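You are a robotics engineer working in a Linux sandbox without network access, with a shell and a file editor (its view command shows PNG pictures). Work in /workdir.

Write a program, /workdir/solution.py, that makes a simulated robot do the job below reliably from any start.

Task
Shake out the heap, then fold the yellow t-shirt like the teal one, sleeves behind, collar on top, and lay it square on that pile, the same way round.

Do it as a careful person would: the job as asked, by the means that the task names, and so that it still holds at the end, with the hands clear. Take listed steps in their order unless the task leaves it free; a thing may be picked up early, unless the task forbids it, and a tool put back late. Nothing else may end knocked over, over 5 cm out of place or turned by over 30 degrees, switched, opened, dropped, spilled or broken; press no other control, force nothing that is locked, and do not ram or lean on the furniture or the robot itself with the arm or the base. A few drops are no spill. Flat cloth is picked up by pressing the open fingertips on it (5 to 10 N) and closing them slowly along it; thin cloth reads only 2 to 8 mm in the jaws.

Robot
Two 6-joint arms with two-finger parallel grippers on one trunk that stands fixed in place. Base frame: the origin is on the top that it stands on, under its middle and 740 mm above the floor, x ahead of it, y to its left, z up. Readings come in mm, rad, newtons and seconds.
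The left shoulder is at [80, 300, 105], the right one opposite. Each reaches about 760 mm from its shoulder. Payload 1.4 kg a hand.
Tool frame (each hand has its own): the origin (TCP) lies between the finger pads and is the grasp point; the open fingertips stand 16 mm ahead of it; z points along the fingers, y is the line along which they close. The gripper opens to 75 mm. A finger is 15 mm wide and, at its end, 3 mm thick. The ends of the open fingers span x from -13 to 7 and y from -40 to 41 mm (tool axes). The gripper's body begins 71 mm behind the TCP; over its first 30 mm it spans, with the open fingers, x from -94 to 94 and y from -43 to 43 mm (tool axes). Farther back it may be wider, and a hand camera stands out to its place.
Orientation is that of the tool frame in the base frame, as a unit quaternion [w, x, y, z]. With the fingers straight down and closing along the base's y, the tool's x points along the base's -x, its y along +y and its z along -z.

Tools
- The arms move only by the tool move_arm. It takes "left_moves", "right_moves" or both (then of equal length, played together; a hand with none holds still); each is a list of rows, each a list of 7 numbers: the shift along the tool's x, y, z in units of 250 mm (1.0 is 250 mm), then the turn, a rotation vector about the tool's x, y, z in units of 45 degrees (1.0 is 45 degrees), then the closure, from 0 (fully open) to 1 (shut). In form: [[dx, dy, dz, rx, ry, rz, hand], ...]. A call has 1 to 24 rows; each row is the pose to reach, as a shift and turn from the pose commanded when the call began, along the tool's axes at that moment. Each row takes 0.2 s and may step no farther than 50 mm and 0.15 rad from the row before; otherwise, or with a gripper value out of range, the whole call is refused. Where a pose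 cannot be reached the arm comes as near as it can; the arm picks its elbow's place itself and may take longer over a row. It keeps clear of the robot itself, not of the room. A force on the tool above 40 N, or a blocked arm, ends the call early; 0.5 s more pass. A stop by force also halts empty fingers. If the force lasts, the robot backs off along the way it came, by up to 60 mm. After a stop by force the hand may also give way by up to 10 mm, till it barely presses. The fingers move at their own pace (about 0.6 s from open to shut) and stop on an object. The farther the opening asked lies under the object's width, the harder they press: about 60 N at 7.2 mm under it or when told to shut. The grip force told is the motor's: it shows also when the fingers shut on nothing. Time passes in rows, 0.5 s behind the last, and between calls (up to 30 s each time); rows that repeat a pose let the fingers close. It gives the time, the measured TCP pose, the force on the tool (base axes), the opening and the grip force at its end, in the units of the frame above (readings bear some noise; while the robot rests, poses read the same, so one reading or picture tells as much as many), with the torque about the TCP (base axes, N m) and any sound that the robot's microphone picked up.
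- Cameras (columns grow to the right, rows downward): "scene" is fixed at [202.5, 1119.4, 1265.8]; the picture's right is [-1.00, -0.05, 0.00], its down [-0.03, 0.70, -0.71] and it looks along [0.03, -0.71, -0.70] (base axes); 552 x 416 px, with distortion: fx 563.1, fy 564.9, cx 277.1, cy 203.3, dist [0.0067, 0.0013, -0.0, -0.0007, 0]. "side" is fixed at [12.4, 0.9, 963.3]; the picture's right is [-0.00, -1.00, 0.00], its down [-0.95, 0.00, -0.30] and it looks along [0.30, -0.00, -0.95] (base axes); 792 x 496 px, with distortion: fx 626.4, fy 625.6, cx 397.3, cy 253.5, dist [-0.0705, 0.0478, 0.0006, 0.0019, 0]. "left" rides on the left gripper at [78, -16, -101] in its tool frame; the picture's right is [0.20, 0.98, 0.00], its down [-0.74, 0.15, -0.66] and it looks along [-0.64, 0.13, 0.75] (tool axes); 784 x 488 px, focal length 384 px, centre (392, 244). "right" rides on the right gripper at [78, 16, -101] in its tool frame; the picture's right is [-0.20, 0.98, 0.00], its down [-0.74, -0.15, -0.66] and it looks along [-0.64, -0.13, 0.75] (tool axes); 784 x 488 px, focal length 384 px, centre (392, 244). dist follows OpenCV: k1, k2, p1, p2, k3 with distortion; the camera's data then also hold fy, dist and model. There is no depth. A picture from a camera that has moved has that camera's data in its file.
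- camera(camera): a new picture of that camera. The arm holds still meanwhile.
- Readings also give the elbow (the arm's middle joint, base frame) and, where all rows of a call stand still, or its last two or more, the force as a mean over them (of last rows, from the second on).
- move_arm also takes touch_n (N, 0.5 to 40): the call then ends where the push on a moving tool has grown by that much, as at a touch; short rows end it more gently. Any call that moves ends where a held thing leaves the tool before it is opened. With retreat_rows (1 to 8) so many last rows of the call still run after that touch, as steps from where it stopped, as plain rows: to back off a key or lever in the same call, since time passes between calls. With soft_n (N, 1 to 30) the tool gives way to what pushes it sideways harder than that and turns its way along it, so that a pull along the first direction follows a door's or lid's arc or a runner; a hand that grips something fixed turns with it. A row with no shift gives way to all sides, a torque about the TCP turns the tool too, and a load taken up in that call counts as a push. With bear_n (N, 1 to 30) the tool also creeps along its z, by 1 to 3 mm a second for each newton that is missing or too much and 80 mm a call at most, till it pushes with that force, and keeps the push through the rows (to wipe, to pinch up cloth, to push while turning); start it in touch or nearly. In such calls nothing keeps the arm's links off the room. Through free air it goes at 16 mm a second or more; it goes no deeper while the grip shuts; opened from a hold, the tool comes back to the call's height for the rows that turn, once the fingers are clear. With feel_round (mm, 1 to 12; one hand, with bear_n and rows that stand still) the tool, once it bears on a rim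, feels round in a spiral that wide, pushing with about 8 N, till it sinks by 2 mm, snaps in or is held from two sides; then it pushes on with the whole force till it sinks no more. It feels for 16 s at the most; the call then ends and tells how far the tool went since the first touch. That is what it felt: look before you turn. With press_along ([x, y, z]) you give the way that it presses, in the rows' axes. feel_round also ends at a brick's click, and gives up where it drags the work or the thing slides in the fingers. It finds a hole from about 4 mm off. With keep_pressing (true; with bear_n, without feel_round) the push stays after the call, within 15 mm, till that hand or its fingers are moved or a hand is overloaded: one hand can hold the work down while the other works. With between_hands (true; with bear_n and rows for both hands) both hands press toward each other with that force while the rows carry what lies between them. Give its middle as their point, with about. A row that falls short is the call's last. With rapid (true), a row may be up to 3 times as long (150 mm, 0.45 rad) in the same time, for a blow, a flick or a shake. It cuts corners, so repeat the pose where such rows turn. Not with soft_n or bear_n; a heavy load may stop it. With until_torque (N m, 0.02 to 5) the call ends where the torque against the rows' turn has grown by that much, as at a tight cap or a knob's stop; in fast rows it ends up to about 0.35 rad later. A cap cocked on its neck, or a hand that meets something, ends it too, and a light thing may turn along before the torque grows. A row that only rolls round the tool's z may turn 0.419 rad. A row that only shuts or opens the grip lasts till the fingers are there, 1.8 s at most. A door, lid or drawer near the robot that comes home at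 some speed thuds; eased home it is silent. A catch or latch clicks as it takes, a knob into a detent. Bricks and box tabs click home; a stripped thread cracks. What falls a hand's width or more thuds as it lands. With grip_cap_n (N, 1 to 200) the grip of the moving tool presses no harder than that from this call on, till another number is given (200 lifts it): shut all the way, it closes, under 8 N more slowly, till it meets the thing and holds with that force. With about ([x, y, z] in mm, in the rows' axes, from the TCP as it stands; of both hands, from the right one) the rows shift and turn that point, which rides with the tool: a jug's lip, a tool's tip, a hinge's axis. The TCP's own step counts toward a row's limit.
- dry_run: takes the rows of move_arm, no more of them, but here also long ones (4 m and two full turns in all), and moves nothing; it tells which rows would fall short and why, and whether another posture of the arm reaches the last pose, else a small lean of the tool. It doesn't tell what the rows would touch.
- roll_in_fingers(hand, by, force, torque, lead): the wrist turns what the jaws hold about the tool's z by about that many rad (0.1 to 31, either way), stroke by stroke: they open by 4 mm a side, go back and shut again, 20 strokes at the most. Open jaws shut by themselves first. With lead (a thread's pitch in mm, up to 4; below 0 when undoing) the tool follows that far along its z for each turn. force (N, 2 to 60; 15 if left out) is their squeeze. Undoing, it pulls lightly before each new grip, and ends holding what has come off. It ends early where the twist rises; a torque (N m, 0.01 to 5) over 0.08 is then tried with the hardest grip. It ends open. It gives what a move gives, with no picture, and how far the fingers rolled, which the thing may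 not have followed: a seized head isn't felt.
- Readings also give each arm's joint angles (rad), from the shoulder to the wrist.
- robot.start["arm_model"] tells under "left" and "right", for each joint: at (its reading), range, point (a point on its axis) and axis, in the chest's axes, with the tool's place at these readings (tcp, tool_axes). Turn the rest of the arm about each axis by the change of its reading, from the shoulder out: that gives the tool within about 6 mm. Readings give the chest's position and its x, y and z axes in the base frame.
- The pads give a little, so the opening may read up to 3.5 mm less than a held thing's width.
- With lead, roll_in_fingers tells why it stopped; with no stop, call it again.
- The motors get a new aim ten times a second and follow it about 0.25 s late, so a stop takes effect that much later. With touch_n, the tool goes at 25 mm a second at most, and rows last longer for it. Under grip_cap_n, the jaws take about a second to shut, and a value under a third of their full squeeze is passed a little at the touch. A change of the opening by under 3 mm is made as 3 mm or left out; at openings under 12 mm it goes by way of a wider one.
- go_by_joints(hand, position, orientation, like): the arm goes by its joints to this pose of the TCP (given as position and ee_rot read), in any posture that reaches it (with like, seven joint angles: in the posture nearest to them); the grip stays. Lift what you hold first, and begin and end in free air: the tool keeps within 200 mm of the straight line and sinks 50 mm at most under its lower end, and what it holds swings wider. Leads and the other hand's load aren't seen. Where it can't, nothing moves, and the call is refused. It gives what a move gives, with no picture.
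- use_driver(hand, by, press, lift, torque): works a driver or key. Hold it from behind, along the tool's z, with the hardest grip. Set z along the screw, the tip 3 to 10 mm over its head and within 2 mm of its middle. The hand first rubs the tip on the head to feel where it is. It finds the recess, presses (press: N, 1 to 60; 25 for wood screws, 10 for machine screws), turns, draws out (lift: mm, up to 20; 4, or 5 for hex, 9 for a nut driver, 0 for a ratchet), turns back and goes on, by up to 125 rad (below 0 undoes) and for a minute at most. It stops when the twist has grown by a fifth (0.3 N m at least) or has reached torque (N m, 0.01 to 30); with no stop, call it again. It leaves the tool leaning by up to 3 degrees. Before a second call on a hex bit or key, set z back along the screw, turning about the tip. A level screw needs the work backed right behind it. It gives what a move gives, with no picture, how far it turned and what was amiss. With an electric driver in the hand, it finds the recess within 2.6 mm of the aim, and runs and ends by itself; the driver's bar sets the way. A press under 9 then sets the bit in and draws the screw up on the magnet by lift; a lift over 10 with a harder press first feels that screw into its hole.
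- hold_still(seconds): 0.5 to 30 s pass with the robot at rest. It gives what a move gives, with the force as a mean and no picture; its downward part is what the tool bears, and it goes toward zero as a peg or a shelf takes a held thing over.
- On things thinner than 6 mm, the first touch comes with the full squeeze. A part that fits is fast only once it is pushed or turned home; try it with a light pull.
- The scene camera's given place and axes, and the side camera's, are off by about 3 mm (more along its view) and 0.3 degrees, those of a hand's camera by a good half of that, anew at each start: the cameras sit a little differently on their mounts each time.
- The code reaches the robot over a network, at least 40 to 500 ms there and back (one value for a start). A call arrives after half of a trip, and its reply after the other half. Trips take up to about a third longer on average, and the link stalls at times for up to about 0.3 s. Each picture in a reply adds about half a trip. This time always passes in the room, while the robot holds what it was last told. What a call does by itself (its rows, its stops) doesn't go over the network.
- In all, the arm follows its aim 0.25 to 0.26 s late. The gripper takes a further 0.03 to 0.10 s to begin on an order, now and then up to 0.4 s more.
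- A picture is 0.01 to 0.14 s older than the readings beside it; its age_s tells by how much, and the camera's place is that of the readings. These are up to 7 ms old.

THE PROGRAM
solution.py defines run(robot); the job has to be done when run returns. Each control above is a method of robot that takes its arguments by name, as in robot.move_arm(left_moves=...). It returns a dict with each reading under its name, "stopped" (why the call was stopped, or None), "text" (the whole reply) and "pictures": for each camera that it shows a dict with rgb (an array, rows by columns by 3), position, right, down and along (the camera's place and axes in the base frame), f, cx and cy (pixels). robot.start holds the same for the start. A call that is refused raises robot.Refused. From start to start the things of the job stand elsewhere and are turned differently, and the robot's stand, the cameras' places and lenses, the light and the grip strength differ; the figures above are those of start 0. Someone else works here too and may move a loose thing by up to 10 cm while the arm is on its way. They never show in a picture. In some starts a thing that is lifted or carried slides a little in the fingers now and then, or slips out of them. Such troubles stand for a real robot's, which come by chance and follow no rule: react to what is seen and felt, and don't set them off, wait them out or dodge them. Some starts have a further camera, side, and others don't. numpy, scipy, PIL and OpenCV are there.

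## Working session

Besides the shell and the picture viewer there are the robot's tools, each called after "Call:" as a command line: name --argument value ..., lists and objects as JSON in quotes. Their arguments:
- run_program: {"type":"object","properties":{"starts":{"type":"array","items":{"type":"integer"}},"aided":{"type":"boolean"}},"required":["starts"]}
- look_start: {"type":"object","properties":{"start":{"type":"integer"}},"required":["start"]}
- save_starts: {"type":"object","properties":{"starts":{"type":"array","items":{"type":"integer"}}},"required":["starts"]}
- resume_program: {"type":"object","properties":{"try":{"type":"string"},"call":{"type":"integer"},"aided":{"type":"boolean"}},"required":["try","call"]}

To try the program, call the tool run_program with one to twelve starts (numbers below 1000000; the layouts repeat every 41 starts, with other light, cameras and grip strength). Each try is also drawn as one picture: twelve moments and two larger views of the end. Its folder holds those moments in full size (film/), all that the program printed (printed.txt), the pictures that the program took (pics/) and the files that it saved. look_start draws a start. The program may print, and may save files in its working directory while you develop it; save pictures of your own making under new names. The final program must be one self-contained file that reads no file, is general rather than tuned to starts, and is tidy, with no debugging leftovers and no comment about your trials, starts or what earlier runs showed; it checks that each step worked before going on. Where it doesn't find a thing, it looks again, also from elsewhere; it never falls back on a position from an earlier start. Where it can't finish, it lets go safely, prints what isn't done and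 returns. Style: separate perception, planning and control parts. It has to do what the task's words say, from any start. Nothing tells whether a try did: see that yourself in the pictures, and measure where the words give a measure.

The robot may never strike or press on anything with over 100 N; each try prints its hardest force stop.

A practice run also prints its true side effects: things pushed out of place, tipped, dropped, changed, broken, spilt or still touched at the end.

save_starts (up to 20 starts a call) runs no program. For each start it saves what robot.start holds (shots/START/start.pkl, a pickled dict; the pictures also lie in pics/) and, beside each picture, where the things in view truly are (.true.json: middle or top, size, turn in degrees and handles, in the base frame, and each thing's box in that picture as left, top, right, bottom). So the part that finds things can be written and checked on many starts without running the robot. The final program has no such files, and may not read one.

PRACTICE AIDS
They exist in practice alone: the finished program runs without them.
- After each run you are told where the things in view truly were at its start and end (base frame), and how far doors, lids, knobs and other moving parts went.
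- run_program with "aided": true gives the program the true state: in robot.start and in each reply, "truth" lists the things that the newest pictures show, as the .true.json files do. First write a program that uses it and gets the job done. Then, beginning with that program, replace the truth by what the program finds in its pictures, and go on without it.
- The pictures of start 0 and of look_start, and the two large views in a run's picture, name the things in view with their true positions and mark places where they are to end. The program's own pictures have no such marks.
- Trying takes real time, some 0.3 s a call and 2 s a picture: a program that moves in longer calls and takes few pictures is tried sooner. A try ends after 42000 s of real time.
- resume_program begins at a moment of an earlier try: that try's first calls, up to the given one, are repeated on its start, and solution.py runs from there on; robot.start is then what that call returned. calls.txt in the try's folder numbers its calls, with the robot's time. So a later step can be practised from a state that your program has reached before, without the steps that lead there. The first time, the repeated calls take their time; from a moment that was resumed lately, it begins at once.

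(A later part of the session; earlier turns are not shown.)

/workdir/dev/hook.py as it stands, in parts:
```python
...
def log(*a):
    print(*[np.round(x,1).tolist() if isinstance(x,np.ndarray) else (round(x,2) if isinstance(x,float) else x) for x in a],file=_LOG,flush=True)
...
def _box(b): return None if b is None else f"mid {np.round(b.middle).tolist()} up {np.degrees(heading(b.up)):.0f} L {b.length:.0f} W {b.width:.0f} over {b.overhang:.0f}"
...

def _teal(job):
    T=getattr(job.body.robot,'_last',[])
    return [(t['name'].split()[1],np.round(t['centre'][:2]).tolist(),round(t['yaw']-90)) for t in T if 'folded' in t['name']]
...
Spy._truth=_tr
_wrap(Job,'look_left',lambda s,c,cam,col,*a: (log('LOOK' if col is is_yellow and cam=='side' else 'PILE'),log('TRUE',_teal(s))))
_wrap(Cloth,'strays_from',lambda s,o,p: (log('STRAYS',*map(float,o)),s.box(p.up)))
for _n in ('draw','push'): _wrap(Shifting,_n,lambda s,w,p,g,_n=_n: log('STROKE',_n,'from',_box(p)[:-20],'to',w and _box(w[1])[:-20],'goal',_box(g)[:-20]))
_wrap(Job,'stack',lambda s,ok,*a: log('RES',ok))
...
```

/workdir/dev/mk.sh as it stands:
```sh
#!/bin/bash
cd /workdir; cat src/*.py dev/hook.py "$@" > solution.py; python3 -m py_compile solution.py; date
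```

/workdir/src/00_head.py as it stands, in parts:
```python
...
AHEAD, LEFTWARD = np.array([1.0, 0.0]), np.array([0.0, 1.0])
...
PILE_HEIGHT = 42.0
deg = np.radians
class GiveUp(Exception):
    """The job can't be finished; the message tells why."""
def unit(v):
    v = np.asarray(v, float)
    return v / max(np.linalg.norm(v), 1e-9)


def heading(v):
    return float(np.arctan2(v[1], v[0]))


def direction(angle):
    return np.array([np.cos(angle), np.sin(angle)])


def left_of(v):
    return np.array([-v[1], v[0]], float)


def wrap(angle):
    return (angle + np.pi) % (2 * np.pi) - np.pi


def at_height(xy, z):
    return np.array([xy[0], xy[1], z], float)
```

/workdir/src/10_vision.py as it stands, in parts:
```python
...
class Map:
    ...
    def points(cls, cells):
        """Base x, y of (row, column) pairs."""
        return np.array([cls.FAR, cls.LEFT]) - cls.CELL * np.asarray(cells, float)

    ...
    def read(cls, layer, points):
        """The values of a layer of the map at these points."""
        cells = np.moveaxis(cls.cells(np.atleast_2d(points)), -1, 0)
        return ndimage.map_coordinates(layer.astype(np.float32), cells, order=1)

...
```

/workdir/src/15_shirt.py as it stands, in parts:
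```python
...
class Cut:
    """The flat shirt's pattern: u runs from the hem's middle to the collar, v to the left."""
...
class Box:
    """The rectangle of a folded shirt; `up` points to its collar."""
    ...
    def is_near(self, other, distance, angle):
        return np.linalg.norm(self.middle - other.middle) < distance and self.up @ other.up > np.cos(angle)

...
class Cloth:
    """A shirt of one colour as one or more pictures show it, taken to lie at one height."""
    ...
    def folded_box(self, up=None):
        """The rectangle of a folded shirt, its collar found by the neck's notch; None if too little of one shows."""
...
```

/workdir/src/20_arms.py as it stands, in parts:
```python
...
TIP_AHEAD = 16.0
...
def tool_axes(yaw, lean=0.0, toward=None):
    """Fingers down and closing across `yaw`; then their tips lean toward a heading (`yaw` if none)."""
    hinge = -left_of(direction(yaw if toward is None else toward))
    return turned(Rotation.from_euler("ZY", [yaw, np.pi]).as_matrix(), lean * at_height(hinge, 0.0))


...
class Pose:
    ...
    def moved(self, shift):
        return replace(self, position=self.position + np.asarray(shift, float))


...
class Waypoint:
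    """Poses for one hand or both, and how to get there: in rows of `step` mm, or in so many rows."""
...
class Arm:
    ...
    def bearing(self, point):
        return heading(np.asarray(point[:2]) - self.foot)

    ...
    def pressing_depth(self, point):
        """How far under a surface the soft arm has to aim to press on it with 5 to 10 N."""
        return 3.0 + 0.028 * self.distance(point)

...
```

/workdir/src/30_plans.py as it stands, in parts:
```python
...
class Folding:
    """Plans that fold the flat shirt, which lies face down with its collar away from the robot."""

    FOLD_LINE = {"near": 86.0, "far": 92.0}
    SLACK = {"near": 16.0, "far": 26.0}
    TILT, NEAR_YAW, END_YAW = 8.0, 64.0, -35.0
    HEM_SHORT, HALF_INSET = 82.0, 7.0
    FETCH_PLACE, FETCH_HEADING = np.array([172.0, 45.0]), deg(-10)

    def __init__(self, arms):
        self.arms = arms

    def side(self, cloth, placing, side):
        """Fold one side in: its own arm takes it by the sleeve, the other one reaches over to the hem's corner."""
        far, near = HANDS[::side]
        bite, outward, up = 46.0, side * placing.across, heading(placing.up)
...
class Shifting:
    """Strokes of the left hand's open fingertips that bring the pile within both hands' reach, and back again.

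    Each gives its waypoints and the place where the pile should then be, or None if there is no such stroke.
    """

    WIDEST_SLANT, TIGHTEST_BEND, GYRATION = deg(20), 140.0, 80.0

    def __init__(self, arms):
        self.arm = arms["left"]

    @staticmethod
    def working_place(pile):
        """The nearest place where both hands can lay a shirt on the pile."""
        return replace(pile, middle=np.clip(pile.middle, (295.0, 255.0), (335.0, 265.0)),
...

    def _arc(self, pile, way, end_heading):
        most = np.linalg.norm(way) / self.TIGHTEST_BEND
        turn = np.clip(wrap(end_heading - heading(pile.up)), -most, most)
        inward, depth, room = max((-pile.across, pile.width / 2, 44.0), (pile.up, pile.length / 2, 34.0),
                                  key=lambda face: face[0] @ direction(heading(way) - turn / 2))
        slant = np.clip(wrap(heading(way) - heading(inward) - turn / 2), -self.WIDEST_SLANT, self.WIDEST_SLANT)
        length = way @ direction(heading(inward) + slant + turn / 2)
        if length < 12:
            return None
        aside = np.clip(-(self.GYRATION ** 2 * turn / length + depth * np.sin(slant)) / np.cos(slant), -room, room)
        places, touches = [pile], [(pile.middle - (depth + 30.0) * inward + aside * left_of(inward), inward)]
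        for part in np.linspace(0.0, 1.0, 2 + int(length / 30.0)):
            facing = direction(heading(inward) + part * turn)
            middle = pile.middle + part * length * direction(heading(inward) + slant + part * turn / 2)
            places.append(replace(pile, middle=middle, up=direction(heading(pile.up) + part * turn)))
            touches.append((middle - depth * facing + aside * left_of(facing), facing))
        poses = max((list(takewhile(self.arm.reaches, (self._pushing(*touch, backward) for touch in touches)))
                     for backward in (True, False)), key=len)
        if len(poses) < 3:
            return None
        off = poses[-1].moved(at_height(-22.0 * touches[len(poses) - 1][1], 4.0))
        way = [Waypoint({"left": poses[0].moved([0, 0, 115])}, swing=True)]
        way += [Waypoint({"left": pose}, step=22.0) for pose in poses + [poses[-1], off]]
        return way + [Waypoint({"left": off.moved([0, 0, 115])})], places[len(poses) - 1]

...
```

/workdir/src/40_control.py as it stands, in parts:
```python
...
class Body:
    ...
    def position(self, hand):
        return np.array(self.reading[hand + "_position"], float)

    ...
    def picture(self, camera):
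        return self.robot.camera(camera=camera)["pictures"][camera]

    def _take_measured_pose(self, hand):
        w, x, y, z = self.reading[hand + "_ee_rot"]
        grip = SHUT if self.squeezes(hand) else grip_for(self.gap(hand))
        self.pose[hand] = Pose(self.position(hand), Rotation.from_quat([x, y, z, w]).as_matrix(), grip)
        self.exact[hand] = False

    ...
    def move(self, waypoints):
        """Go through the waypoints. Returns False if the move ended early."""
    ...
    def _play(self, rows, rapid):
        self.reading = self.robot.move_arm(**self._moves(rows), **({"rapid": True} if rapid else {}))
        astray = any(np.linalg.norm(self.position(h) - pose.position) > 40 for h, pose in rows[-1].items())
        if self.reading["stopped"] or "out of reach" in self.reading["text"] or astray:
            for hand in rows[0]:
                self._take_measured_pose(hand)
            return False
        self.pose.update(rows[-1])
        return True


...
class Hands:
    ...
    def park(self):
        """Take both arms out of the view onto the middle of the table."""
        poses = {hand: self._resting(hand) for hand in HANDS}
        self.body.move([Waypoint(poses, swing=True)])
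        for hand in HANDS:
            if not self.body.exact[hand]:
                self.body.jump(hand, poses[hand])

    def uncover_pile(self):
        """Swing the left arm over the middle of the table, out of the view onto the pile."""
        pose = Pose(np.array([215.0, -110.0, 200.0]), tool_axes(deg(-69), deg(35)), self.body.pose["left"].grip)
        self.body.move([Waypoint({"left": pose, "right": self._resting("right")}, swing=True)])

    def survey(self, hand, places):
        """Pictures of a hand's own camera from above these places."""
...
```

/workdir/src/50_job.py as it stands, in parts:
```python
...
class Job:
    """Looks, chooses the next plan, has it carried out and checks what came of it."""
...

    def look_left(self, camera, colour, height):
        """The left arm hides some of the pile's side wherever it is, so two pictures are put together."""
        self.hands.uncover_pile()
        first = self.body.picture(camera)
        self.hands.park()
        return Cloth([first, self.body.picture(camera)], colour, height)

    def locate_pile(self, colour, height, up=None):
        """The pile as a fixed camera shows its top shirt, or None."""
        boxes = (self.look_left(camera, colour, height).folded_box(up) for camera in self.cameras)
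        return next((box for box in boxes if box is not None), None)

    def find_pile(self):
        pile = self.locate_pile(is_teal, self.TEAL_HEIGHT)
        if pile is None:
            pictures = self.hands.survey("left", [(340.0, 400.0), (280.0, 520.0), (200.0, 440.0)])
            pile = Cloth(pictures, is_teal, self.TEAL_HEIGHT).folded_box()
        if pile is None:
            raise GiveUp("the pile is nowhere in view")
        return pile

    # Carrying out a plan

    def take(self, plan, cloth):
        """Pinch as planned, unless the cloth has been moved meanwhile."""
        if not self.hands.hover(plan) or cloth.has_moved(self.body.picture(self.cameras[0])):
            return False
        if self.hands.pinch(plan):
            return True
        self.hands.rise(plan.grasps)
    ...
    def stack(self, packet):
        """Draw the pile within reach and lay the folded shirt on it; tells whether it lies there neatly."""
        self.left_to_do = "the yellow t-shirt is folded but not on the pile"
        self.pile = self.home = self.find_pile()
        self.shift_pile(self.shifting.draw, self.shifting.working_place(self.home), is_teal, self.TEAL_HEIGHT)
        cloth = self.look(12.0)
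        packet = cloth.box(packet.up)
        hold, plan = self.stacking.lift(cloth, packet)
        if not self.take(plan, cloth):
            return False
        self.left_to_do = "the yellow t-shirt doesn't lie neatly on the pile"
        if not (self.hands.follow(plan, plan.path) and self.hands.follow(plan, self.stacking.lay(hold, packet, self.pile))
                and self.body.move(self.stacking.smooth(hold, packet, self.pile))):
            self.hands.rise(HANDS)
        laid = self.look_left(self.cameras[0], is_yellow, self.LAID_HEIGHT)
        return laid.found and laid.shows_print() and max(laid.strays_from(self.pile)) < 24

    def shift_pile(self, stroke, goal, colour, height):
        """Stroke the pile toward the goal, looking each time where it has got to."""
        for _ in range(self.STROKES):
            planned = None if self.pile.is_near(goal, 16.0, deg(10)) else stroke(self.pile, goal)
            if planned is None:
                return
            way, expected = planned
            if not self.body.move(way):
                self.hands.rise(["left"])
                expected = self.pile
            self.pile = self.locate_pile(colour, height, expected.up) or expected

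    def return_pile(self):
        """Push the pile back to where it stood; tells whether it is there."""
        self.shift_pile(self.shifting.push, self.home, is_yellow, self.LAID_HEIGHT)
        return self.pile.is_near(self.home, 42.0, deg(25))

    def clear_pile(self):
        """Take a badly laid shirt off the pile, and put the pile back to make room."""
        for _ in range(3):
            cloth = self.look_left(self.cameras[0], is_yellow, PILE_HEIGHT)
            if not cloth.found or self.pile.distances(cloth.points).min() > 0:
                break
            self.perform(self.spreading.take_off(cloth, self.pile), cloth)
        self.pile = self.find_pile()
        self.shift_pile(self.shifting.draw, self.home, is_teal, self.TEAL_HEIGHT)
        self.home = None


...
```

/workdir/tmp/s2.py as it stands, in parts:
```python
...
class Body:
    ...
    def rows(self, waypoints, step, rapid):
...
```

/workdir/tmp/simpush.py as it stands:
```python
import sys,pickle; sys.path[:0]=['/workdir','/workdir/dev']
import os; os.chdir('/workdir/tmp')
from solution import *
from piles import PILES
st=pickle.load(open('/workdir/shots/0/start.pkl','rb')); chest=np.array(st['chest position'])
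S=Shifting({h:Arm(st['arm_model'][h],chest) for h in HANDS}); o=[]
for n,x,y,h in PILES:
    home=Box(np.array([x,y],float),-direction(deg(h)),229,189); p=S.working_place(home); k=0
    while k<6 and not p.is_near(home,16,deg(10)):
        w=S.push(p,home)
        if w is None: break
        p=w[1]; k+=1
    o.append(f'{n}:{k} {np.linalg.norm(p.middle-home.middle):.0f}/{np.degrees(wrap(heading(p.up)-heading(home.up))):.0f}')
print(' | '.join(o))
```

```bash
cd /workdir && grep -l MOVED runs/*/log.txt | head -20; cp -r src old/src_043 && python3 - <<'E'
import re
p='src/30_plans.py'; s=open(p).read()
a=s.index('    WIDEST_SLANT, TIGHTEST_BEND'); b=s.index('    def _arc(self')
s=s[:a]+'''    WIDEST_SLANT, TIGHTEST_BEND, GYRATION = deg(28), 140.0, 80.0
    LAG, YIELD = 12.0, 0.7

    def __init__(self, arms):
        self.arm = arms["left"]

    @staticmethod
    def working_place(pile):
        """The nearest place where both hands can lay a shirt on the pile."""
        return replace(pile, middle=np.clip(pile.middle, (295.0, 265.0), (335.0, 265.0)), up=-AHEAD)

    def draw(self, pile, goal):
        """Press on the middle of the pile and take it along, in short steps so that its shirts stay together.

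        The pile turns only while it slides, so a short way begins backward. The soft arm trails its command,
        so the stroke goes a little too far and comes back before the hand lifts.
        """
        way, turn = goal.middle - pile.middle, np.clip(wrap(heading(goal.up) - heading(pile.up)) / self.YIELD, -0.8, 0.8)
        length = np.linalg.norm(way)
        back = max(110.0 * abs(turn) - length / 2, 0.0)

        def at(distance, part, height=None, **pace):
            place = pile.middle + distance * unit(way)
            height = -2.0 * self.arm.pressing_depth(place) if height is None else height
            yaw = self.arm.bearing((pile.middle + goal.middle) / 2) + (part - 0.5) * turn
            return Waypoint({"left": Pose(at_height(place, PILE_HEIGHT + TIP_AHEAD + height), tool_axes(yaw))}, **pace)

        stops = [*np.arange(0.0, -back - self.LAG, -20.0), *np.arange(-back - self.LAG, length, 20.0)] if back else \\
            [*np.arange(0.0, length, 20.0)]
        stops += [length + self.LAG, length]
        stroke = [at(0, 0, 80, swing=True), at(0, 0, 14), at(0, 0, rows=3)]
        for stop, part in zip(stops, np.linspace(0.0, 1.0, len(stops))):
            stroke += [at(stop, part), at(stop, part, rows=3)]
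        return stroke + [at(length, 1, 10, rows=3), at(length, 1, 80, rows=2)], goal

    def push(self, pile, goal):
        """Push low against the bottom shirt, from the right or from ahead, so that what lies on top isn't touched.

        The pile goes much as a cart does. A long way is gone straight, and the turn is left for its last stretch.
        """
        way = goal.middle - pile.middle
        straight = wrap(heading(left_of(way)) - heading(goal.up))
        end_heading = heading(goal.up) + np.clip(straight, -deg(10), deg(10))
        if np.linalg.norm(way) < 125:
            return self._arc(pile, way, end_heading)
        way -= 70.0 * unit(unit(way) + direction(end_heading - np.pi / 2))
        return self._arc(pile, unit(way) * min(np.linalg.norm(way), 120.0), heading(left_of(way)))

'''+s[b:]
s=s.replace('''        inward, depth, room = max((-pile.across, pile.width / 2, 44.0), (pile.up, pile.length / 2, 34.0),
                                  key=lambda face: face[0] @ direction(heading(way) - turn / 2))
        slant = np.clip(wrap(heading(way) - heading(inward) - turn / 2), -self.WIDEST_SLANT, self.WIDEST_SLANT)
        length = way @ direction(heading(inward) + slant + turn / 2)
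''','''        inward, depth, room = max((-pile.across, pile.width / 2, 44.0), (pile.up, pile.length / 2, 34.0),
                                  key=lambda face: face[0] @ direction(heading(way) - turn / 2))
        slant = wrap(heading(way) - heading(inward) - turn / 2) / self.YIELD
        slant, depth = np.clip(slant, -self.WIDEST_SLANT, self.WIDEST_SLANT), depth - 0.7 * self.LAG
        length = way @ direction(heading(inward) + self.YIELD * slant + turn / 2)
''').replace("(depth + 30.0) * inward","(depth + 40.0) * inward").replace("off = poses[-1].moved(at_height(-22.0 *","off = poses[-1].moved(at_height(-28.0 *")
s=s.replace("np.array([172.0, 45.0])","np.array([172.0, 38.0])")
open(p,'w').write(s)

p='src/50_job.py'; s=open(p).read()
a=s.index('    def look_left(self'); b=s.index('    # Carrying out a plan')
s=s[:a]+'''    def look_left(self, colour, height):
        """The left arm hides some of the pile's side wherever it is, so two pictures are put together."""
        self.hands.uncover_pile()
        first = self.body.picture(self.cameras[0])
        self.hands.park()
        return Cloth([first, self.body.picture(self.cameras[0])], colour, height)

    def search_pile(self):
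        """Roughly where the pile is, as the left hand's camera shows it."""
        pictures = self.hands.survey("left", [(340.0, 400.0), (280.0, 520.0), (200.0, 440.0)])
        teal = Cloth(pictures, is_teal, self.TEAL_HEIGHT)
        if not teal.found:
            raise GiveUp("the pile is nowhere in view")
        return Box(teal.points.mean(0), -AHEAD, Cut.FOLDED_LENGTH, Cut.FOLDED_WIDTH)

'''+s[b:]
s=s.replace('''        self.pile = self.home = self.find_pile()
        self.shift_pile(self.shifting.draw, self.shifting.working_place(self.home), is_teal, self.TEAL_HEIGHT)
        cloth''','''        self.fetch_pile()
        cloth''')
s=s.replace("self.look_left(self.cameras[0], is_yellow","self.look_left(is_yellow")
s=s.replace('''    def shift_pile(self, stroke''','''    def fetch_pile(self):
        """Draw the pile to where both hands reach it, and note where it stood."""
        self.pile = self.home = self.look_left(is_teal, self.TEAL_HEIGHT).folded_box()
        if self.home is None:
            self.home = self.search_pile()
            stroke, self.pile = self.shifting.draw(self.home, self.shifting.working_place(self.home))
            self.body.move(stroke)
            seen = self.look_left(is_teal, self.TEAL_HEIGHT).folded_box()
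            if seen is None:
                raise GiveUp("the pile can't be made out")
            self.pile, self.home = seen, replace(seen, middle=seen.middle + self.home.middle - self.pile.middle)
        self.shift_pile(self.shifting.draw, self.shifting.working_place(self.home), is_teal, self.TEAL_HEIGHT)

    def shift_pile(self, stroke''')
s=s.replace("self.pile.is_near(goal, 16.0, deg(10))","self.pile.is_near(goal, 20.0, deg(angle))").replace("goal, colour, height):","goal, colour, height, angle=10.0):")
s=s.replace("self.pile = self.locate_pile(colour, height, expected.up) or expected","self.pile = self.look_left(colour, height).folded_box(expected.up) or expected")
s=s.replace("self.home, is_yellow, self.LAID_HEIGHT)","self.home, is_yellow, self.LAID_HEIGHT, 18.0)")
s=s.replace("        self.pile = self.find_pile()\n","        self.pile = self.look_left(is_teal, self.TEAL_HEIGHT).folded_box(self.pile.up) or self.pile\n")
open(p,'w').write(s)

p='src/40_control.py'; s=open(p).read()
s=s.replace('''        astray = any(np.linalg.norm(self.position(h) - pose.position) > 40''','''        astray = any(np.linalg.norm(self.position(h) - pose.position) > 55''')
open(p,'w').write(s)
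p='dev/hook.py'; s=open(p).read()
s=s.replace("lambda s,c,cam,col,*a: (log('LOOK' if col is is_yellow and cam=='side' else 'PILE')","lambda s,c,col,*a: (log('LOOK' if col is is_yellow else 'PILE')")
s=s.replace("'from',_box(p)[:-20],'to',w and _box(w[1])[:-20],'goal',_box(g)[:-20]","'from',_pb(p),'to',w and _pb(w[1]),'goal',_pb(g)")
s=s.replace("def _teal(job):","def _pb(b): return (round(b.middle[0]),round(b.middle[1]),round(np.degrees(heading(-b.up))))\ndef _teal(job):")
open(p,'w').write(s)
E
cat > dev/e24.py <<'E'
def _do(job):
    job.fetch_pile(); log('FETCHED',_pb(job.pile),_pb(job.home))
    job.shift_pile(job.shifting.push,job.home,is_teal,job.TEAL_HEIGHT,18.0)
    log('BACK',_pb(job.pile),_pb(job.home)); job.hands.survey('left',[(280.,520.)]); log('TRUE',_teal(job)); raise GiveUp('shift test only')
Job.do=_do
Job.wind_up=lambda s: None
E
dev/mk.sh dev/e24.py; sed -i 's/p.is_near(home,16,deg(10))/p.is_near(home,20,deg(18))/' tmp/simpush.py; python3 tmp/simpush.py; python3 dev/fake.py 25 036 26 2>&1 | tail -5; grep -n "astray" -B3 -A3 src/40_control.py | head -20
```

```text
runs/024_start25/log.txt
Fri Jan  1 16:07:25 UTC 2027
0:2 1/6 | 1:2 3/10 | 2:3 0/5 | 3:2 1/2 | 4:1 0/8 | 5:3 0/10 | 6:2 0/2 | 7:2 1/-10 | 8:2 2/10 | 9:1 2/-10 | 10:2 2/-10 | 11:1 2/-10 | 12:1 1/-10 | 13:1 9/-10 | 14:3 1/10 | 15:2 1/-7 | 16:1 0/10 | 17:4 0/10 | 18:3 0/10 | 19:3 0/-7 | 20:3 2/10 | 21:2 2/10 | 22:1 4/-10 | 23:3 1/10 | 24:2 4/10 | 25:1 1/10 | 26:1 0/-10 | 27:2 3/-10 | 28:2 1/-10 | 29:2 2/1 | 30:2 1/10 | 31:2 0/-2 | 32:1 4/5 | 33:3 0/10 | 34:3 1/10 | 35:3 1/10 | 36:2 2/-10 | 37:3 0/3 | 38:2 2/-10 | 39:2 0/-8 | 40:2 2/10
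BACK (269, 320, 1) (269, 320, 1)
#50 t=125.4 real 0 move_arm n=6 | l [280, 520, 165] gap 75.0/0 F [-1, 0, 0]  
#51 t=125.4 cam left open=0.2 top=111.0 own=[[352, -58, 23], [376, 56, 21], [338, 18, 20], [333, 14, 18]] neck=[405, -8, 2]
TRUE [('teal', [260.0, 313.0], 7), ('red', [260.0, 306.0], 4)]

129-
130-    def _play(self, rows, rapid):
131-        self.reading = self.robot.move_arm(**self._moves(rows), **({"rapid": True} if rapid else {}))
132:        astray = any(np.linalg.norm(self.position(h) - pose.position) > 55 for h, pose in rows[-1].items())
133:        if self.reading["stopped"] or "out of reach" in self.reading["text"] or astray:
134-            for hand in rows[0]:
135-                self._take_measured_pose(hand)
136-            return False
```

```bash
cd /workdir && python3 - <<'E'
p='src/40_control.py'; s=open(p).read()
a=s.index("        astray = any("); b=s.index("\n\n# ----",a)
s=s[:a]+'''        if self.reading["stopped"] or "out of reach" in self.reading["text"]:
            for hand in rows[0]:
                self._take_measured_pose(hand)
            return False
        self.pose.update(rows[-1])
        return all(np.linalg.norm(self.position(hand) - pose.position) < 50 for hand, pose in rows[-1].items())
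'''+s[b:]
open(p,'w').write(s)
E
dev/mk.sh dev/e24.py; python3 dev/fake.py 25 036 26 2>&1 | tail -2
cat > tmp/sh.sh <<'E'
#!/bin/bash
for d in runs/$1_*; do echo "== ${d#runs/}: $(grep -m1 TRUE $d/log.txt | sed "s/[][',()]//g;s/\.0//g")"; grep -E "STROKE|TRUE|FETCHED|BACK|leant|reach|REFUSED|stopp|Error" $d/log.txt | tail -n +2 | sed "s/[][',]//g;s/\.0//g;s/STROKE //;s/goal.*//" | cut -c1-150 | tr '\n' ' ' | sed 's/\(draw\|push\|FETCHED\|BACK\)/\n  \1/g'; echo; done
E
chmod +x tmp/sh.sh
```

```text
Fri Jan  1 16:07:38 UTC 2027
TRUE [('teal', [260.0, 313.0], 7), ('red', [260.0, 306.0], 4)]
```

Call:
run_program --starts '[38,43,77777,13,22,14,17,23,31,9010,6007,2009]' --aided true

```text
start 38: the program ran to its end; ended at 45 s after 21 calls; force stops 0; side effects: child pile was pushed out of place; picture: runs/044_start38/film.png
truly, at the start (base frame, mm): yellow t-shirt middle [333.0, -221.0, 32.0], its own corners (two of the hem, then the upper outer ends) [[254.0, -225.0, 1.0], [326.0, -216.0, 1.0], [382.0, -319.0, 1.0], [278.0, -144.0, 1.0]], the middle of its top edge [417.0, -243.0, 5.0], 20% lying open; folded teal t-shirt middle [344.0, 441.0, 31.0], turned 109.0 degrees; folded red t-shirt middle [346.0, 435.0, 10.0], turned 106.0 degrees
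truly, at the end (base frame, mm): yellow t-shirt middle [333.0, -221.0, 32.0], its own corners (two of the hem, then the upper outer ends) [[254.0, -225.0, 1.0], [326.0, -216.0, 1.0], [382.0, -319.0, 1.0], [278.0, -144.0, 1.0]], the middle of its top edge [417.0, -243.0, 5.0], 20% lying open; folded teal t-shirt middle [331.0, 272.0, 31.0], turned 107.0 degrees; folded red t-shirt middle [333.0, 266.0, 10.0], turned 104.0 degrees; linen press plug middle [-172.0, 500.0, 220.0], turned -90.0 degrees; iron cord middle [-226.0, 550.0, 176.0]
Not done: the yellow t-shirt is not shaken out (the pile can't be made out).

start 43: the program ran to its end; ended at 100 s after 47 calls; force stops 0; side effects: none; picture: runs/044_start43/film.png
truly, at the start (base frame, mm): yellow t-shirt middle [327.0, -139.0, 32.0], its own corners (two of the hem, then the upper outer ends) [[406.0, -135.0, 1.0], [334.0, -144.0, 1.0], [278.0, -41.0, 1.0], [382.0, -216.0, 1.0]], the middle of its top edge [243.0, -117.0, 5.0], 21% lying open; folded teal t-shirt middle [244.0, 514.0, 31.0], turned 95.0 degrees; folded red t-shirt middle [243.0, 508.0, 10.0], turned 92.0 degrees
truly, at the end (base frame, mm): yellow t-shirt middle [327.0, -139.0, 32.0], its own corners (two of the hem, then the upper outer ends) [[406.0, -135.0, 1.0], [334.0, -144.0, 1.0], [278.0, -41.0, 1.0], [382.0, -216.0, 1.0]], the middle of its top edge [243.0, -117.0, 5.0], 21% lying open; folded teal t-shirt middle [252.0, 510.0, 31.0], turned 101.0 degrees; folded red t-shirt middle [248.0, 513.0, 10.0], turned 99.0 degrees
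Not done: the yellow t-shirt is not shaken out (shift test only).

start 77777: the program ran to its end; ended at 102 s after 46 calls; force stops 0; side effects: none; picture: runs/044_start77777/film.png
truly, at the start (base frame, mm): yellow t-shirt middle [327.0, -139.0, 32.0], its own corners (two of the hem, then the upper outer ends) [[406.0, -135.0, 1.0], [334.0, -144.0, 1.0], [278.0, -41.0, 1.0], [382.0, -216.0, 1.0]], the middle of its top edge [243.0, -117.0, 5.0], 21% lying open; folded teal t-shirt middle [245.0, 495.0, 31.0], turned 94.0 degrees; folded red t-shirt middle [244.0, 490.0, 10.0], turned 91.0 degrees
truly, at the end (base frame, mm): yellow t-shirt middle [327.0, -139.0, 32.0], its own corners (two of the hem, then the upper outer ends) [[406.0, -135.0, 1.0], [334.0, -144.0, 1.0], [278.0, -41.0, 1.0], [382.0, -216.0, 1.0]], the middle of its top edge [243.0, -117.0, 5.0], 21% lying open; folded teal t-shirt middle [271.0, 499.0, 31.0], turned 95.0 degrees; folded red t-shirt middle [269.0, 498.0, 10.0], turned 92.0 degrees
Not done: the yellow t-shirt is not shaken out (shift test only).

start 13: the program ran to its end; ended at 150 s after 66 calls; force stops 2, the hardest at 40 N; side effects: none; picture: runs/044_start13/film.png
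truly, at the start (base frame, mm): yellow t-shirt middle [327.0, -239.0, 32.0], its own corners (two of the hem, then the upper outer ends) [[406.0, -235.0, 1.0], [334.0, -244.0, 1.0], [278.0, -141.0, 1.0], [382.0, -316.0, 1.0]], the middle of its top edge [243.0, -217.0, 5.0], 21% lying open; folded teal t-shirt middle [322.0, 374.0, 31.0], turned 121.0 degrees; folded red t-shirt middle [326.0, 376.0, 10.0], turned 119.0 degrees
truly, at the end (base frame, mm): yellow t-shirt middle [327.0, -239.0, 32.0], its own corners (two of the hem, then the upper outer ends) [[406.0, -235.0, 1.0], [334.0, -244.0, 1.0], [278.0, -141.0, 1.0], [382.0, -316.0, 1.0]], the middle of its top edge [243.0, -217.0, 5.0], 21% lying open; folded teal t-shirt middle [300.0, 353.0, 31.0], turned 113.0 degrees; folded red t-shirt middle [302.0, 352.0, 10.0], turned 111.0 degrees
Not done: the yellow t-shirt is not shaken out (shift test only).

start 22: the program ran to its end; ended at 60 s after 24 calls; force stops 0; side effects: none; picture: runs/044_start22/film.png
truly, at the start (base frame, mm): yellow t-shirt middle [327.0, -239.0, 32.0], its own corners (two of the hem, then the upper outer ends) [[406.0, -235.0, 1.0], [334.0, -244.0, 1.0], [278.0, -141.0, 1.0], [382.0, -316.0, 1.0]], the middle of its top edge [243.0, -217.0, 5.0], 21% lying open; folded teal t-shirt middle [337.0, 322.0, 31.0], turned 117.0 degrees; folded red t-shirt middle [340.0, 322.0, 10.0], turned 114.0 degrees
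truly, at the end (base frame, mm): yellow t-shirt middle [327.0, -239.0, 32.0], its own corners (two of the hem, then the upper outer ends) [[406.0, -235.0, 1.0], [334.0, -244.0, 1.0], [278.0, -141.0, 1.0], [382.0, -316.0, 1.0]], the middle of its top edge [243.0, -217.0, 5.0], 21% lying open; folded teal t-shirt middle [320.0, 330.0, 31.0], turned 109.0 degrees; folded red t-shirt middle [322.0, 323.0, 10.0], turned 109.0 degrees
Not done: the yellow t-shirt is not shaken out (shift test only).

start 14: the program ran to its end; ended at 245 s after 109 calls; force stops 0; side effects: none; picture: runs/044_start14/film.png
truly, at the start (base frame, mm): yellow t-shirt middle [333.0, -121.0, 32.0], its own corners (two of the hem, then the upper outer ends) [[254.0, -125.0, 1.0], [326.0, -116.0, 1.0], [382.0, -219.0, 1.0], [278.0, -44.0, 1.0]], the middle of its top edge [417.0, -143.0, 5.0], 20% lying open; folded red t-shirt middle [191.0, 536.0, 10.0], turned 73.0 degrees; folded teal t-shirt middle [189.0, 538.0, 31.0], turned 76.0 degrees
truly, at the end (base frame, mm): yellow t-shirt middle [333.0, -121.0, 32.0], its own corners (two of the hem, then the upper outer ends) [[254.0, -125.0, 1.0], [326.0, -116.0, 1.0], [382.0, -219.0, 1.0], [278.0, -44.0, 1.0]], the middle of its top edge [417.0, -143.0, 5.0], 20% lying open; folded teal t-shirt middle [194.0, 517.0, 31.0], turned 95.0 degrees; folded red t-shirt middle [190.0, 513.0, 10.0], turned 93.0 degrees
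Not done: the yellow t-shirt is not shaken out (shift test only).

start 17: the program ran to its end; ended at 102 s after 44 calls; force stops 0; side effects: none; picture: runs/044_start17/film.png
truly, at the start (base frame, mm): yellow t-shirt middle [333.0, -121.0, 32.0], its own corners (two of the hem, then the upper outer ends) [[254.0, -125.0, 1.0], [326.0, -116.0, 1.0], [382.0, -219.0, 1.0], [278.0, -44.0, 1.0]], the middle of its top edge [417.0, -143.0, 5.0], 20% lying open; folded red t-shirt middle [214.0, 533.0, 10.0], turned 67.0 degrees; folded teal t-shirt middle [213.0, 540.0, 31.0], turned 70.0 degrees
truly, at the end (base frame, mm): yellow t-shirt middle [333.0, -121.0, 32.0], its own corners (two of the hem, then the upper outer ends) [[254.0, -125.0, 1.0], [326.0, -116.0, 1.0], [382.0, -219.0, 1.0], [278.0, -44.0, 1.0]], the middle of its top edge [417.0, -143.0, 5.0], 20% lying open; folded teal t-shirt middle [213.0, 548.0, 31.0], turned 91.0 degrees; folded red t-shirt middle [211.0, 550.0, 10.0], turned 88.0 degrees
Not done: the yellow t-shirt is not shaken out (shift test only).

start 23: the program ran to its end; ended at 101 s after 43 calls; force stops 0; side effects: none; picture: runs/044_start23/film.png
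truly, at the start (base frame, mm): yellow t-shirt middle [327.0, -139.0, 32.0], its own corners (two of the hem, then the upper outer ends) [[406.0, -135.0, 1.0], [334.0, -144.0, 1.0], [278.0, -41.0, 1.0], [382.0, -216.0, 1.0]], the middle of its top edge [243.0, -117.0, 5.0], 21% lying open; folded red t-shirt middle [246.0, 563.0, 10.0], turned 68.0 degrees; folded teal t-shirt middle [244.0, 570.0, 31.0], turned 70.0 degrees
truly, at the end (base frame, mm): yellow t-shirt middle [327.0, -139.0, 32.0], its own corners (two of the hem, then the upper outer ends) [[406.0, -135.0, 1.0], [334.0, -144.0, 1.0], [278.0, -41.0, 1.0], [382.0, -216.0, 1.0]], the middle of its top edge [243.0, -117.0, 5.0], 21% lying open; folded teal t-shirt middle [247.0, 576.0, 31.0], turned 82.0 degrees; folded red t-shirt middle [246.0, 578.0, 10.0], turned 81.0 degrees
Not done: the yellow t-shirt is not shaken out (shift test only).

start 31: the program ran to its end; ended at 78 s after 33 calls; force stops 0; side effects: none; picture: runs/044_start31/film.png
truly, at the start (base frame, mm): yellow t-shirt middle [333.0, -221.0, 32.0], its own corners (two of the hem, then the upper outer ends) [[254.0, -225.0, 1.0], [326.0, -216.0, 1.0], [382.0, -319.0, 1.0], [278.0, -144.0, 1.0]], the middle of its top edge [417.0, -243.0, 5.0], 20% lying open; folded teal t-shirt middle [351.0, 460.0, 31.0], turned 89.0 degrees; folded red t-shirt middle [353.0, 459.0, 10.0], turned 86.0 degrees
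truly, at the end (base frame, mm): yellow t-shirt middle [333.0, -221.0, 32.0], its own corners (two of the hem, then the upper outer ends) [[254.0, -225.0, 1.0], [326.0, -216.0, 1.0], [382.0, -319.0, 1.0], [278.0, -144.0, 1.0]], the middle of its top edge [417.0, -243.0, 5.0], 20% lying open; folded teal t-shirt middle [347.0, 464.0, 31.0], turned 85.0 degrees; folded red t-shirt middle [348.0, 469.0, 10.0], turned 82.0 degrees
Not done: the yellow t-shirt is not shaken out (shift test only).

start 9010: the program ran to its end; ended at 162 s after 57 calls; force stops 0; side effects: child pile was pushed out of place; picture: runs/044_start9010/film.png
truly, at the start (base frame, mm): yellow t-shirt middle [333.0, -221.0, 32.0], its own corners (two of the hem, then the upper outer ends) [[254.0, -225.0, 1.0], [326.0, -216.0, 1.0], [382.0, -319.0, 1.0], [278.0, -144.0, 1.0]], the middle of its top edge [417.0, -243.0, 5.0], 20% lying open; folded teal t-shirt middle [351.0, 460.0, 31.0], turned 89.0 degrees; folded red t-shirt middle [353.0, 459.0, 10.0], turned 86.0 degrees
truly, at the end (base frame, mm): yellow t-shirt middle [333.0, -221.0, 32.0], its own corners (two of the hem, then the upper outer ends) [[254.0, -225.0, 1.0], [326.0, -216.0, 1.0], [382.0, -319.0, 1.0], [278.0, -144.0, 1.0]], the middle of its top edge [417.0, -243.0, 5.0], 20% lying open; folded teal t-shirt middle [307.0, 285.0, 31.0], turned 117.0 degrees; folded red t-shirt middle [310.0, 288.0, 10.0], turned 115.0 degrees
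Not done: the yellow t-shirt is not shaken out (shift test only).

start 6007: the program ran to its end; ended at 81 s after 33 calls; force stops 0; side effects: none; picture: runs/044_start6007/film.png
truly, at the start (base frame, mm): yellow t-shirt middle [327.0, -239.0, 32.0], its own corners (two of the hem, then the upper outer ends) [[406.0, -235.0, 1.0], [334.0, -244.0, 1.0], [278.0, -141.0, 1.0], [382.0, -316.0, 1.0]], the middle of its top edge [243.0, -217.0, 5.0], 21% lying open; folded teal t-shirt middle [287.0, 423.0, 31.0], turned 71.0 degrees; folded red t-shirt middle [289.0, 417.0, 10.0], turned 69.0 degrees
truly, at the end (base frame, mm): yellow t-shirt middle [327.0, -239.0, 32.0], its own corners (two of the hem, then the upper outer ends) [[406.0, -235.0, 1.0], [334.0, -244.0, 1.0], [278.0, -141.0, 1.0], [382.0, -316.0, 1.0]], the middle of its top edge [243.0, -217.0, 5.0], 21% lying open; folded teal t-shirt middle [286.0, 432.0, 31.0], turned 87.0 degrees; folded red t-shirt middle [286.0, 435.0, 10.0], turned 84.0 degrees
Not done: the yellow t-shirt is not shaken out (shift test only).

start 2009: the program ran to its end; ended at 95 s after 40 calls; force stops 0; side effects: none; picture: runs/044_start2009/film.png
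truly, at the start (base frame, mm): yellow t-shirt middle [327.0, -139.0, 32.0], its own corners (two of the hem, then the upper outer ends) [[406.0, -135.0, 1.0], [334.0, -144.0, 1.0], [278.0, -41.0, 1.0], [382.0, -216.0, 1.0]], the middle of its top edge [243.0, -117.0, 5.0], 21% lying open; folded teal t-shirt middle [245.0, 495.0, 31.0], turned 94.0 degrees; folded red t-shirt middle [244.0, 490.0, 10.0], turned 91.0 degrees
truly, at the end (base frame, mm): yellow t-shirt middle [327.0, -139.0, 32.0], its own corners (two of the hem, then the upper outer ends) [[406.0, -135.0, 1.0], [334.0, -144.0, 1.0], [278.0, -41.0, 1.0], [382.0, -216.0, 1.0]], the middle of its top edge [243.0, -117.0, 5.0], 21% lying open; folded teal t-shirt middle [250.0, 497.0, 31.0], turned 102.0 degrees; folded red t-shirt middle [249.0, 490.0, 10.0], turned 99.0 degrees
Not done: the yellow t-shirt is not shaken out (shift test only).
```

```bash
cd /workdir && tmp/sh.sh 044
```

```text
== 044_start13: TRUE teal 322 374 31 red 326 376 29

  draw from (319 370 33) to (319 265 0)  TRUE (teal 322 274 9) (red 323 265 7) 
  FETCHED (320 270 9) (319 370 33) 
  push from (320 270 9) to (331 370 23)  TRUE (teal 300 353 23) (red 302 352 21) 
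  push from (298 350 25) to (299 368 23)  TRUE (teal 300 353 23) (red 302 352 21) 
  push from (298 350 25) to (299 368 23)  #32 t=80.3 real 2 move_arm n=18 | l 310 232 29 gap 75.1/0 F -2 2 0 stopped in row 14 (left hand): the force on the tool passed its limit at 40 N (the  TRUE (teal 300 353 23) (red 302 352 21) 
  push from (298 350 26) to (299 368 23)  TRUE (teal 300 353 23) (red 302 352 21) 
  push from (298 350 26) to (299 368 23)  TRUE (teal 300 353 23) (red 302 352 21) 
  push from (298 350 26) to (299 368 23)  #56 t=134.7 real 2 move_arm n=18 | l 309 240 28 gap 73.8/0 F -2 1 0 stopped in row 14 (left hand): the force on the tool passed its limit at 40 N (the TRUE (teal 300 353 23) (red 302 352 21) 
  BACK (298 350 26) (319 370 33) TRUE (teal 300 353 23) (red 302 352 21) 
== 044_start14: TRUE teal 189 538 -14 red 191 536 -17

  draw from (182 542 -12) to (295 265 0)  TRUE (teal 279 281 -2) (red 279 284 -5) 
  draw from (271 282 2) to (295 265 0)  TRUE (teal 282 275 -2) (red 281 278 -5) 
  draw from (274 277 2) to (295 265 0)  TRUE (teal 282 275 -2) (red 282 278 -5) 
  draw from (275 270 -2) to (295 265 0)  TRUE (teal 282 275 -2) (red 282 278 -5) 
  draw from (275 269 -2) to (295 265 0)  TRUE (teal 283 275 -2) (red 282 278 -5) 
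  draw from (275 276 2) to (295 265 0)  TRUE (teal 283 275 -2) (red 282 278 -5) 
  FETCHED (275 272 -1) (182 542 -12) 
  push from (275 272 -1) to (220 378 22)  TRUE (teal 250 389 19) (red 247 387 17) 
  push from (239 388 25) to (192 472 28)  TRUE (teal 206 473 26) (red 203 477 24) 
  push from (196 467 29) to (184 542 -2)  #69 t=172.1 real 3 move_arm n=22 | l 157 407 23 gap 75/0 F 1 -1 0  left hand out of reach approached as far as the arm can: row 15 (row 15: the arm wo #71 t=174.3 real 1 move_arm n=3 | l 153 408 53 gap 45/0 F 0 0 -1  left hand out of reach approached as far as the arm can: row 2 (row 2: the arm would TRUE (teal 194 517 5) (red 190 513 3) 
  push from (185 520 7) to (182 542 -2)  #79 t=191.2 real 1 move_arm n=20 | l 168 375 123 gap 73.6/0 F 0 1 0  left hand out of reach approached as far as the arm can: row 6 (row 6: the arm wo TRUE (teal 194 517 5) (red 190 513 3) 
  push from (185 520 7) to (182 542 -2)  #89 t=210.2 real 1 move_arm n=20 | l 169 375 122 gap 73.6/0 F 0 0 2  left hand out of reach approached as far as the arm can: row 5 (row 5: the arm wo TRUE (teal 194 517 5) (red 190 513 3) 
  push from (185 520 7) to (182 542 -2)  #99 t=229.6 real 1 move_arm n=20 | l 170 376 120 gap 73/0 F 0 1 0  left hand out of reach approached as far as the arm can: row 6 (row 6: the arm woul TRUE (teal 194 517 5) (red 190 513 3) 
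  BACK (185 520 7) (182 542 -12) TRUE (teal 194 517 5) (red 190 513 3) 
== 044_start17: TRUE teal 213 540 -20 red 214 533 -23

  draw from (213 549 -18) to (295 265 0)  TRUE (teal 293 262 -2) (red 293 264 -5) 
  FETCHED (292 266 2) (213 549 -18) 
  push from (292 266 2) to (245 377 19)  TRUE (teal 270 385 18) (red 269 381 15) 
  push from (269 382 18) to (216 477 27)  TRUE (teal 231 481 26) (red 230 483 23) 
  push from (227 483 29) to (215 549 2)  #34 t=86.6 real 5 move_arm n=23 | l 172 417 48 gap 75.1/0 F -1 1 -2  left hand out of reach approached as far as the arm can: row 21 (row 21: the arm  TRUE (teal 213 548 1) (red 211 550 -2) 
  push from (210 557 3) to None  
  BACK (210 557 3) (213 549 -18) TRUE (teal 213 548 1) (red 211 550 -2) 
== 044_start2009: TRUE teal 245 495 4 red 244 490 1

  draw from (246 500 5) to (295 265 0)  TRUE (teal 304 259 -1) (red 305 259 -4) 
  FETCHED (307 257 2) (246 500 5) 
  push from (307 257 2) to (272 372 14)  TRUE (teal 290 368 11) (red 289 362 9) 
  push from (292 370 15) to (265 432 22)  TRUE (teal 271 429 19) (red 270 426 16) 
  push from (272 429 22) to (245 500 15)  TRUE (teal 250 497 12) (red 249 490 9) 
  BACK (250 501 13) (246 500 5) TRUE (teal 250 497 12) (red 249 490 9) 
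== 044_start22: TRUE teal 337 322 27 red 340 322 24

  draw from (331 320 28) to (331 265 0)  TRUE (teal 333 271 9) (red 334 257 8) 
  FETCHED (328 270 9) (331 320 28) 
  push from (328 270 9) to (338 320 18)  TRUE (teal 320 330 19) (red 322 323 19) 
  BACK (315 328 19) (331 320 28) TRUE (teal 320 330 19) (red 322 323 19) 
== 044_start23: TRUE teal 244 570 -20 red 246 563 -22

  draw from (242 577 -18) to (295 265 0)  TRUE (teal 301 273 -1) (red 300 275 -4) 
  FETCHED (298 270 0) (242 577 -18) 
  push from (298 270 0) to (265 385 13)  TRUE (teal 280 387 10) (red 278 377 7) 
  push from (277 383 11) to (243 499 15)  TRUE (teal 254 500 13) (red 253 489 11) 
  push from (249 500 17) to (241 577 -8)  TRUE (teal 247 576 -8) (red 246 578 -9) 
  BACK (243 583 -6) (242 577 -18) TRUE (teal 247 576 -8) (red 246 578 -9) 
== 044_start31: TRUE teal 351 460 -1 red 353 459 -4

  draw from (357 459 2) to (335 265 0)  TRUE (teal 336 275 -7) (red 338 280 -9) 
  FETCHED (335 270 -5) (357 459 2) 
  push from (335 270 -5) to (349 389 -6)  TRUE (teal 343 395 -4) (red 344 398 -6) 
  push from (342 389 -2) to (360 458 -8)  TRUE (teal 347 464 -5) (red 348 469 -8) 
  BACK (353 456 -6) (357 459 2) TRUE (teal 347 464 -5) (red 348 469 -8) 
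== 044_start38: TRUE teal 344 441 19 red 346 435 16

  draw from (349 454 0) to (335 265 0)  TRUE (teal 331 272 17) (red 333 266 14) 
== 044_start43: TRUE teal 244 514 5 red 243 508 2

  draw from (245 509 0) to (295 265 0)  TRUE (teal 299 265 5) (red 297 271 3) 
  FETCHED (291 274 8) (241 518 8) 
  push from (291 274 8) to (265 391 12)  TRUE (teal 278 382 12) (red 275 385 10) 
  push from (265 391 12) to (254 449 11)  TRUE (teal 267 439 12) (red 263 442 10) 
  push from (254 449 11) to (241 518 11)  TRUE (teal 252 510 11) (red 248 513 9) 
  BACK (241 518 11) (241 518 8) TRUE (teal 252 510 11) (red 248 513 9) 
== 044_start6007: TRUE teal 287 423 -19 red 289 417 -21

  draw from (286 428 -15) to (295 265 0)  TRUE (teal 294 268 -5) (red 295 271 -7) 
  FETCHED (292 273 -1) (286 428 -15) 
  push from (292 273 -1) to (283 358 5)  TRUE (teal 289 361 6) (red 287 357 3) 
  push from (285 366 10) to (288 428 -5)  TRUE (teal 286 432 -3) (red 286 435 -6) 
  BACK (283 433 0) (286 428 -15) TRUE (teal 286 432 -3) (red 286 435 -6) 
== 044_start77777: TRUE teal 245 495 4 red 244 490 1

  draw from (254 479 0) to (295 265 0)  TRUE (teal 294 282 3) (red 294 280 1) 
  draw from (295 289 7) to (295 265 0)  TRUE (teal 294 265 0) (red 295 266 -2) 
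  FETCHED (294 271 3) (253 503 7) 
  push from (294 271 3) to (270 389 10)  TRUE (teal 284 382 7) (red 283 379 4) 
  push from (270 389 10) to (254 503 9)  TRUE (teal 271 499 5) (red 269 498 2) 
  BACK (254 503 9) (253 503 7) TRUE (teal 271 499 5) (red 269 498 2) 
== 044_start9010: TRUE teal 351 460 -1 red 353 459 -4

  draw from (351 461 -179) to (335 265 0)  TRUE (teal 336 275 30) (red 339 278 28) 
  draw from (330 269 29) to (335 265 0)  TRUE (teal 312 285 26) (red 315 286 23) 
  draw from (307 277 23) to (335 265 0)  TRUE (teal 311 284 26) (red 314 286 24) 
  draw from (306 276 24) to (335 265 0)  TRUE (teal 311 285 26) (red 314 287 24) 
  draw from (306 278 24) to (335 265 0)  TRUE (teal 309 285 27) (red 312 287 25) 
  draw from (304 277 25) to (335 265 0)  TRUE (teal 307 285 27) (red 310 288 25) 
  FETCHED (300 281 27) (351 461 -179) 
  push from (300 281 27) to None  
  BACK (300 281 27) (351 461 -179) TRUE (teal 307 285 27) (red 310 288 25) 
```

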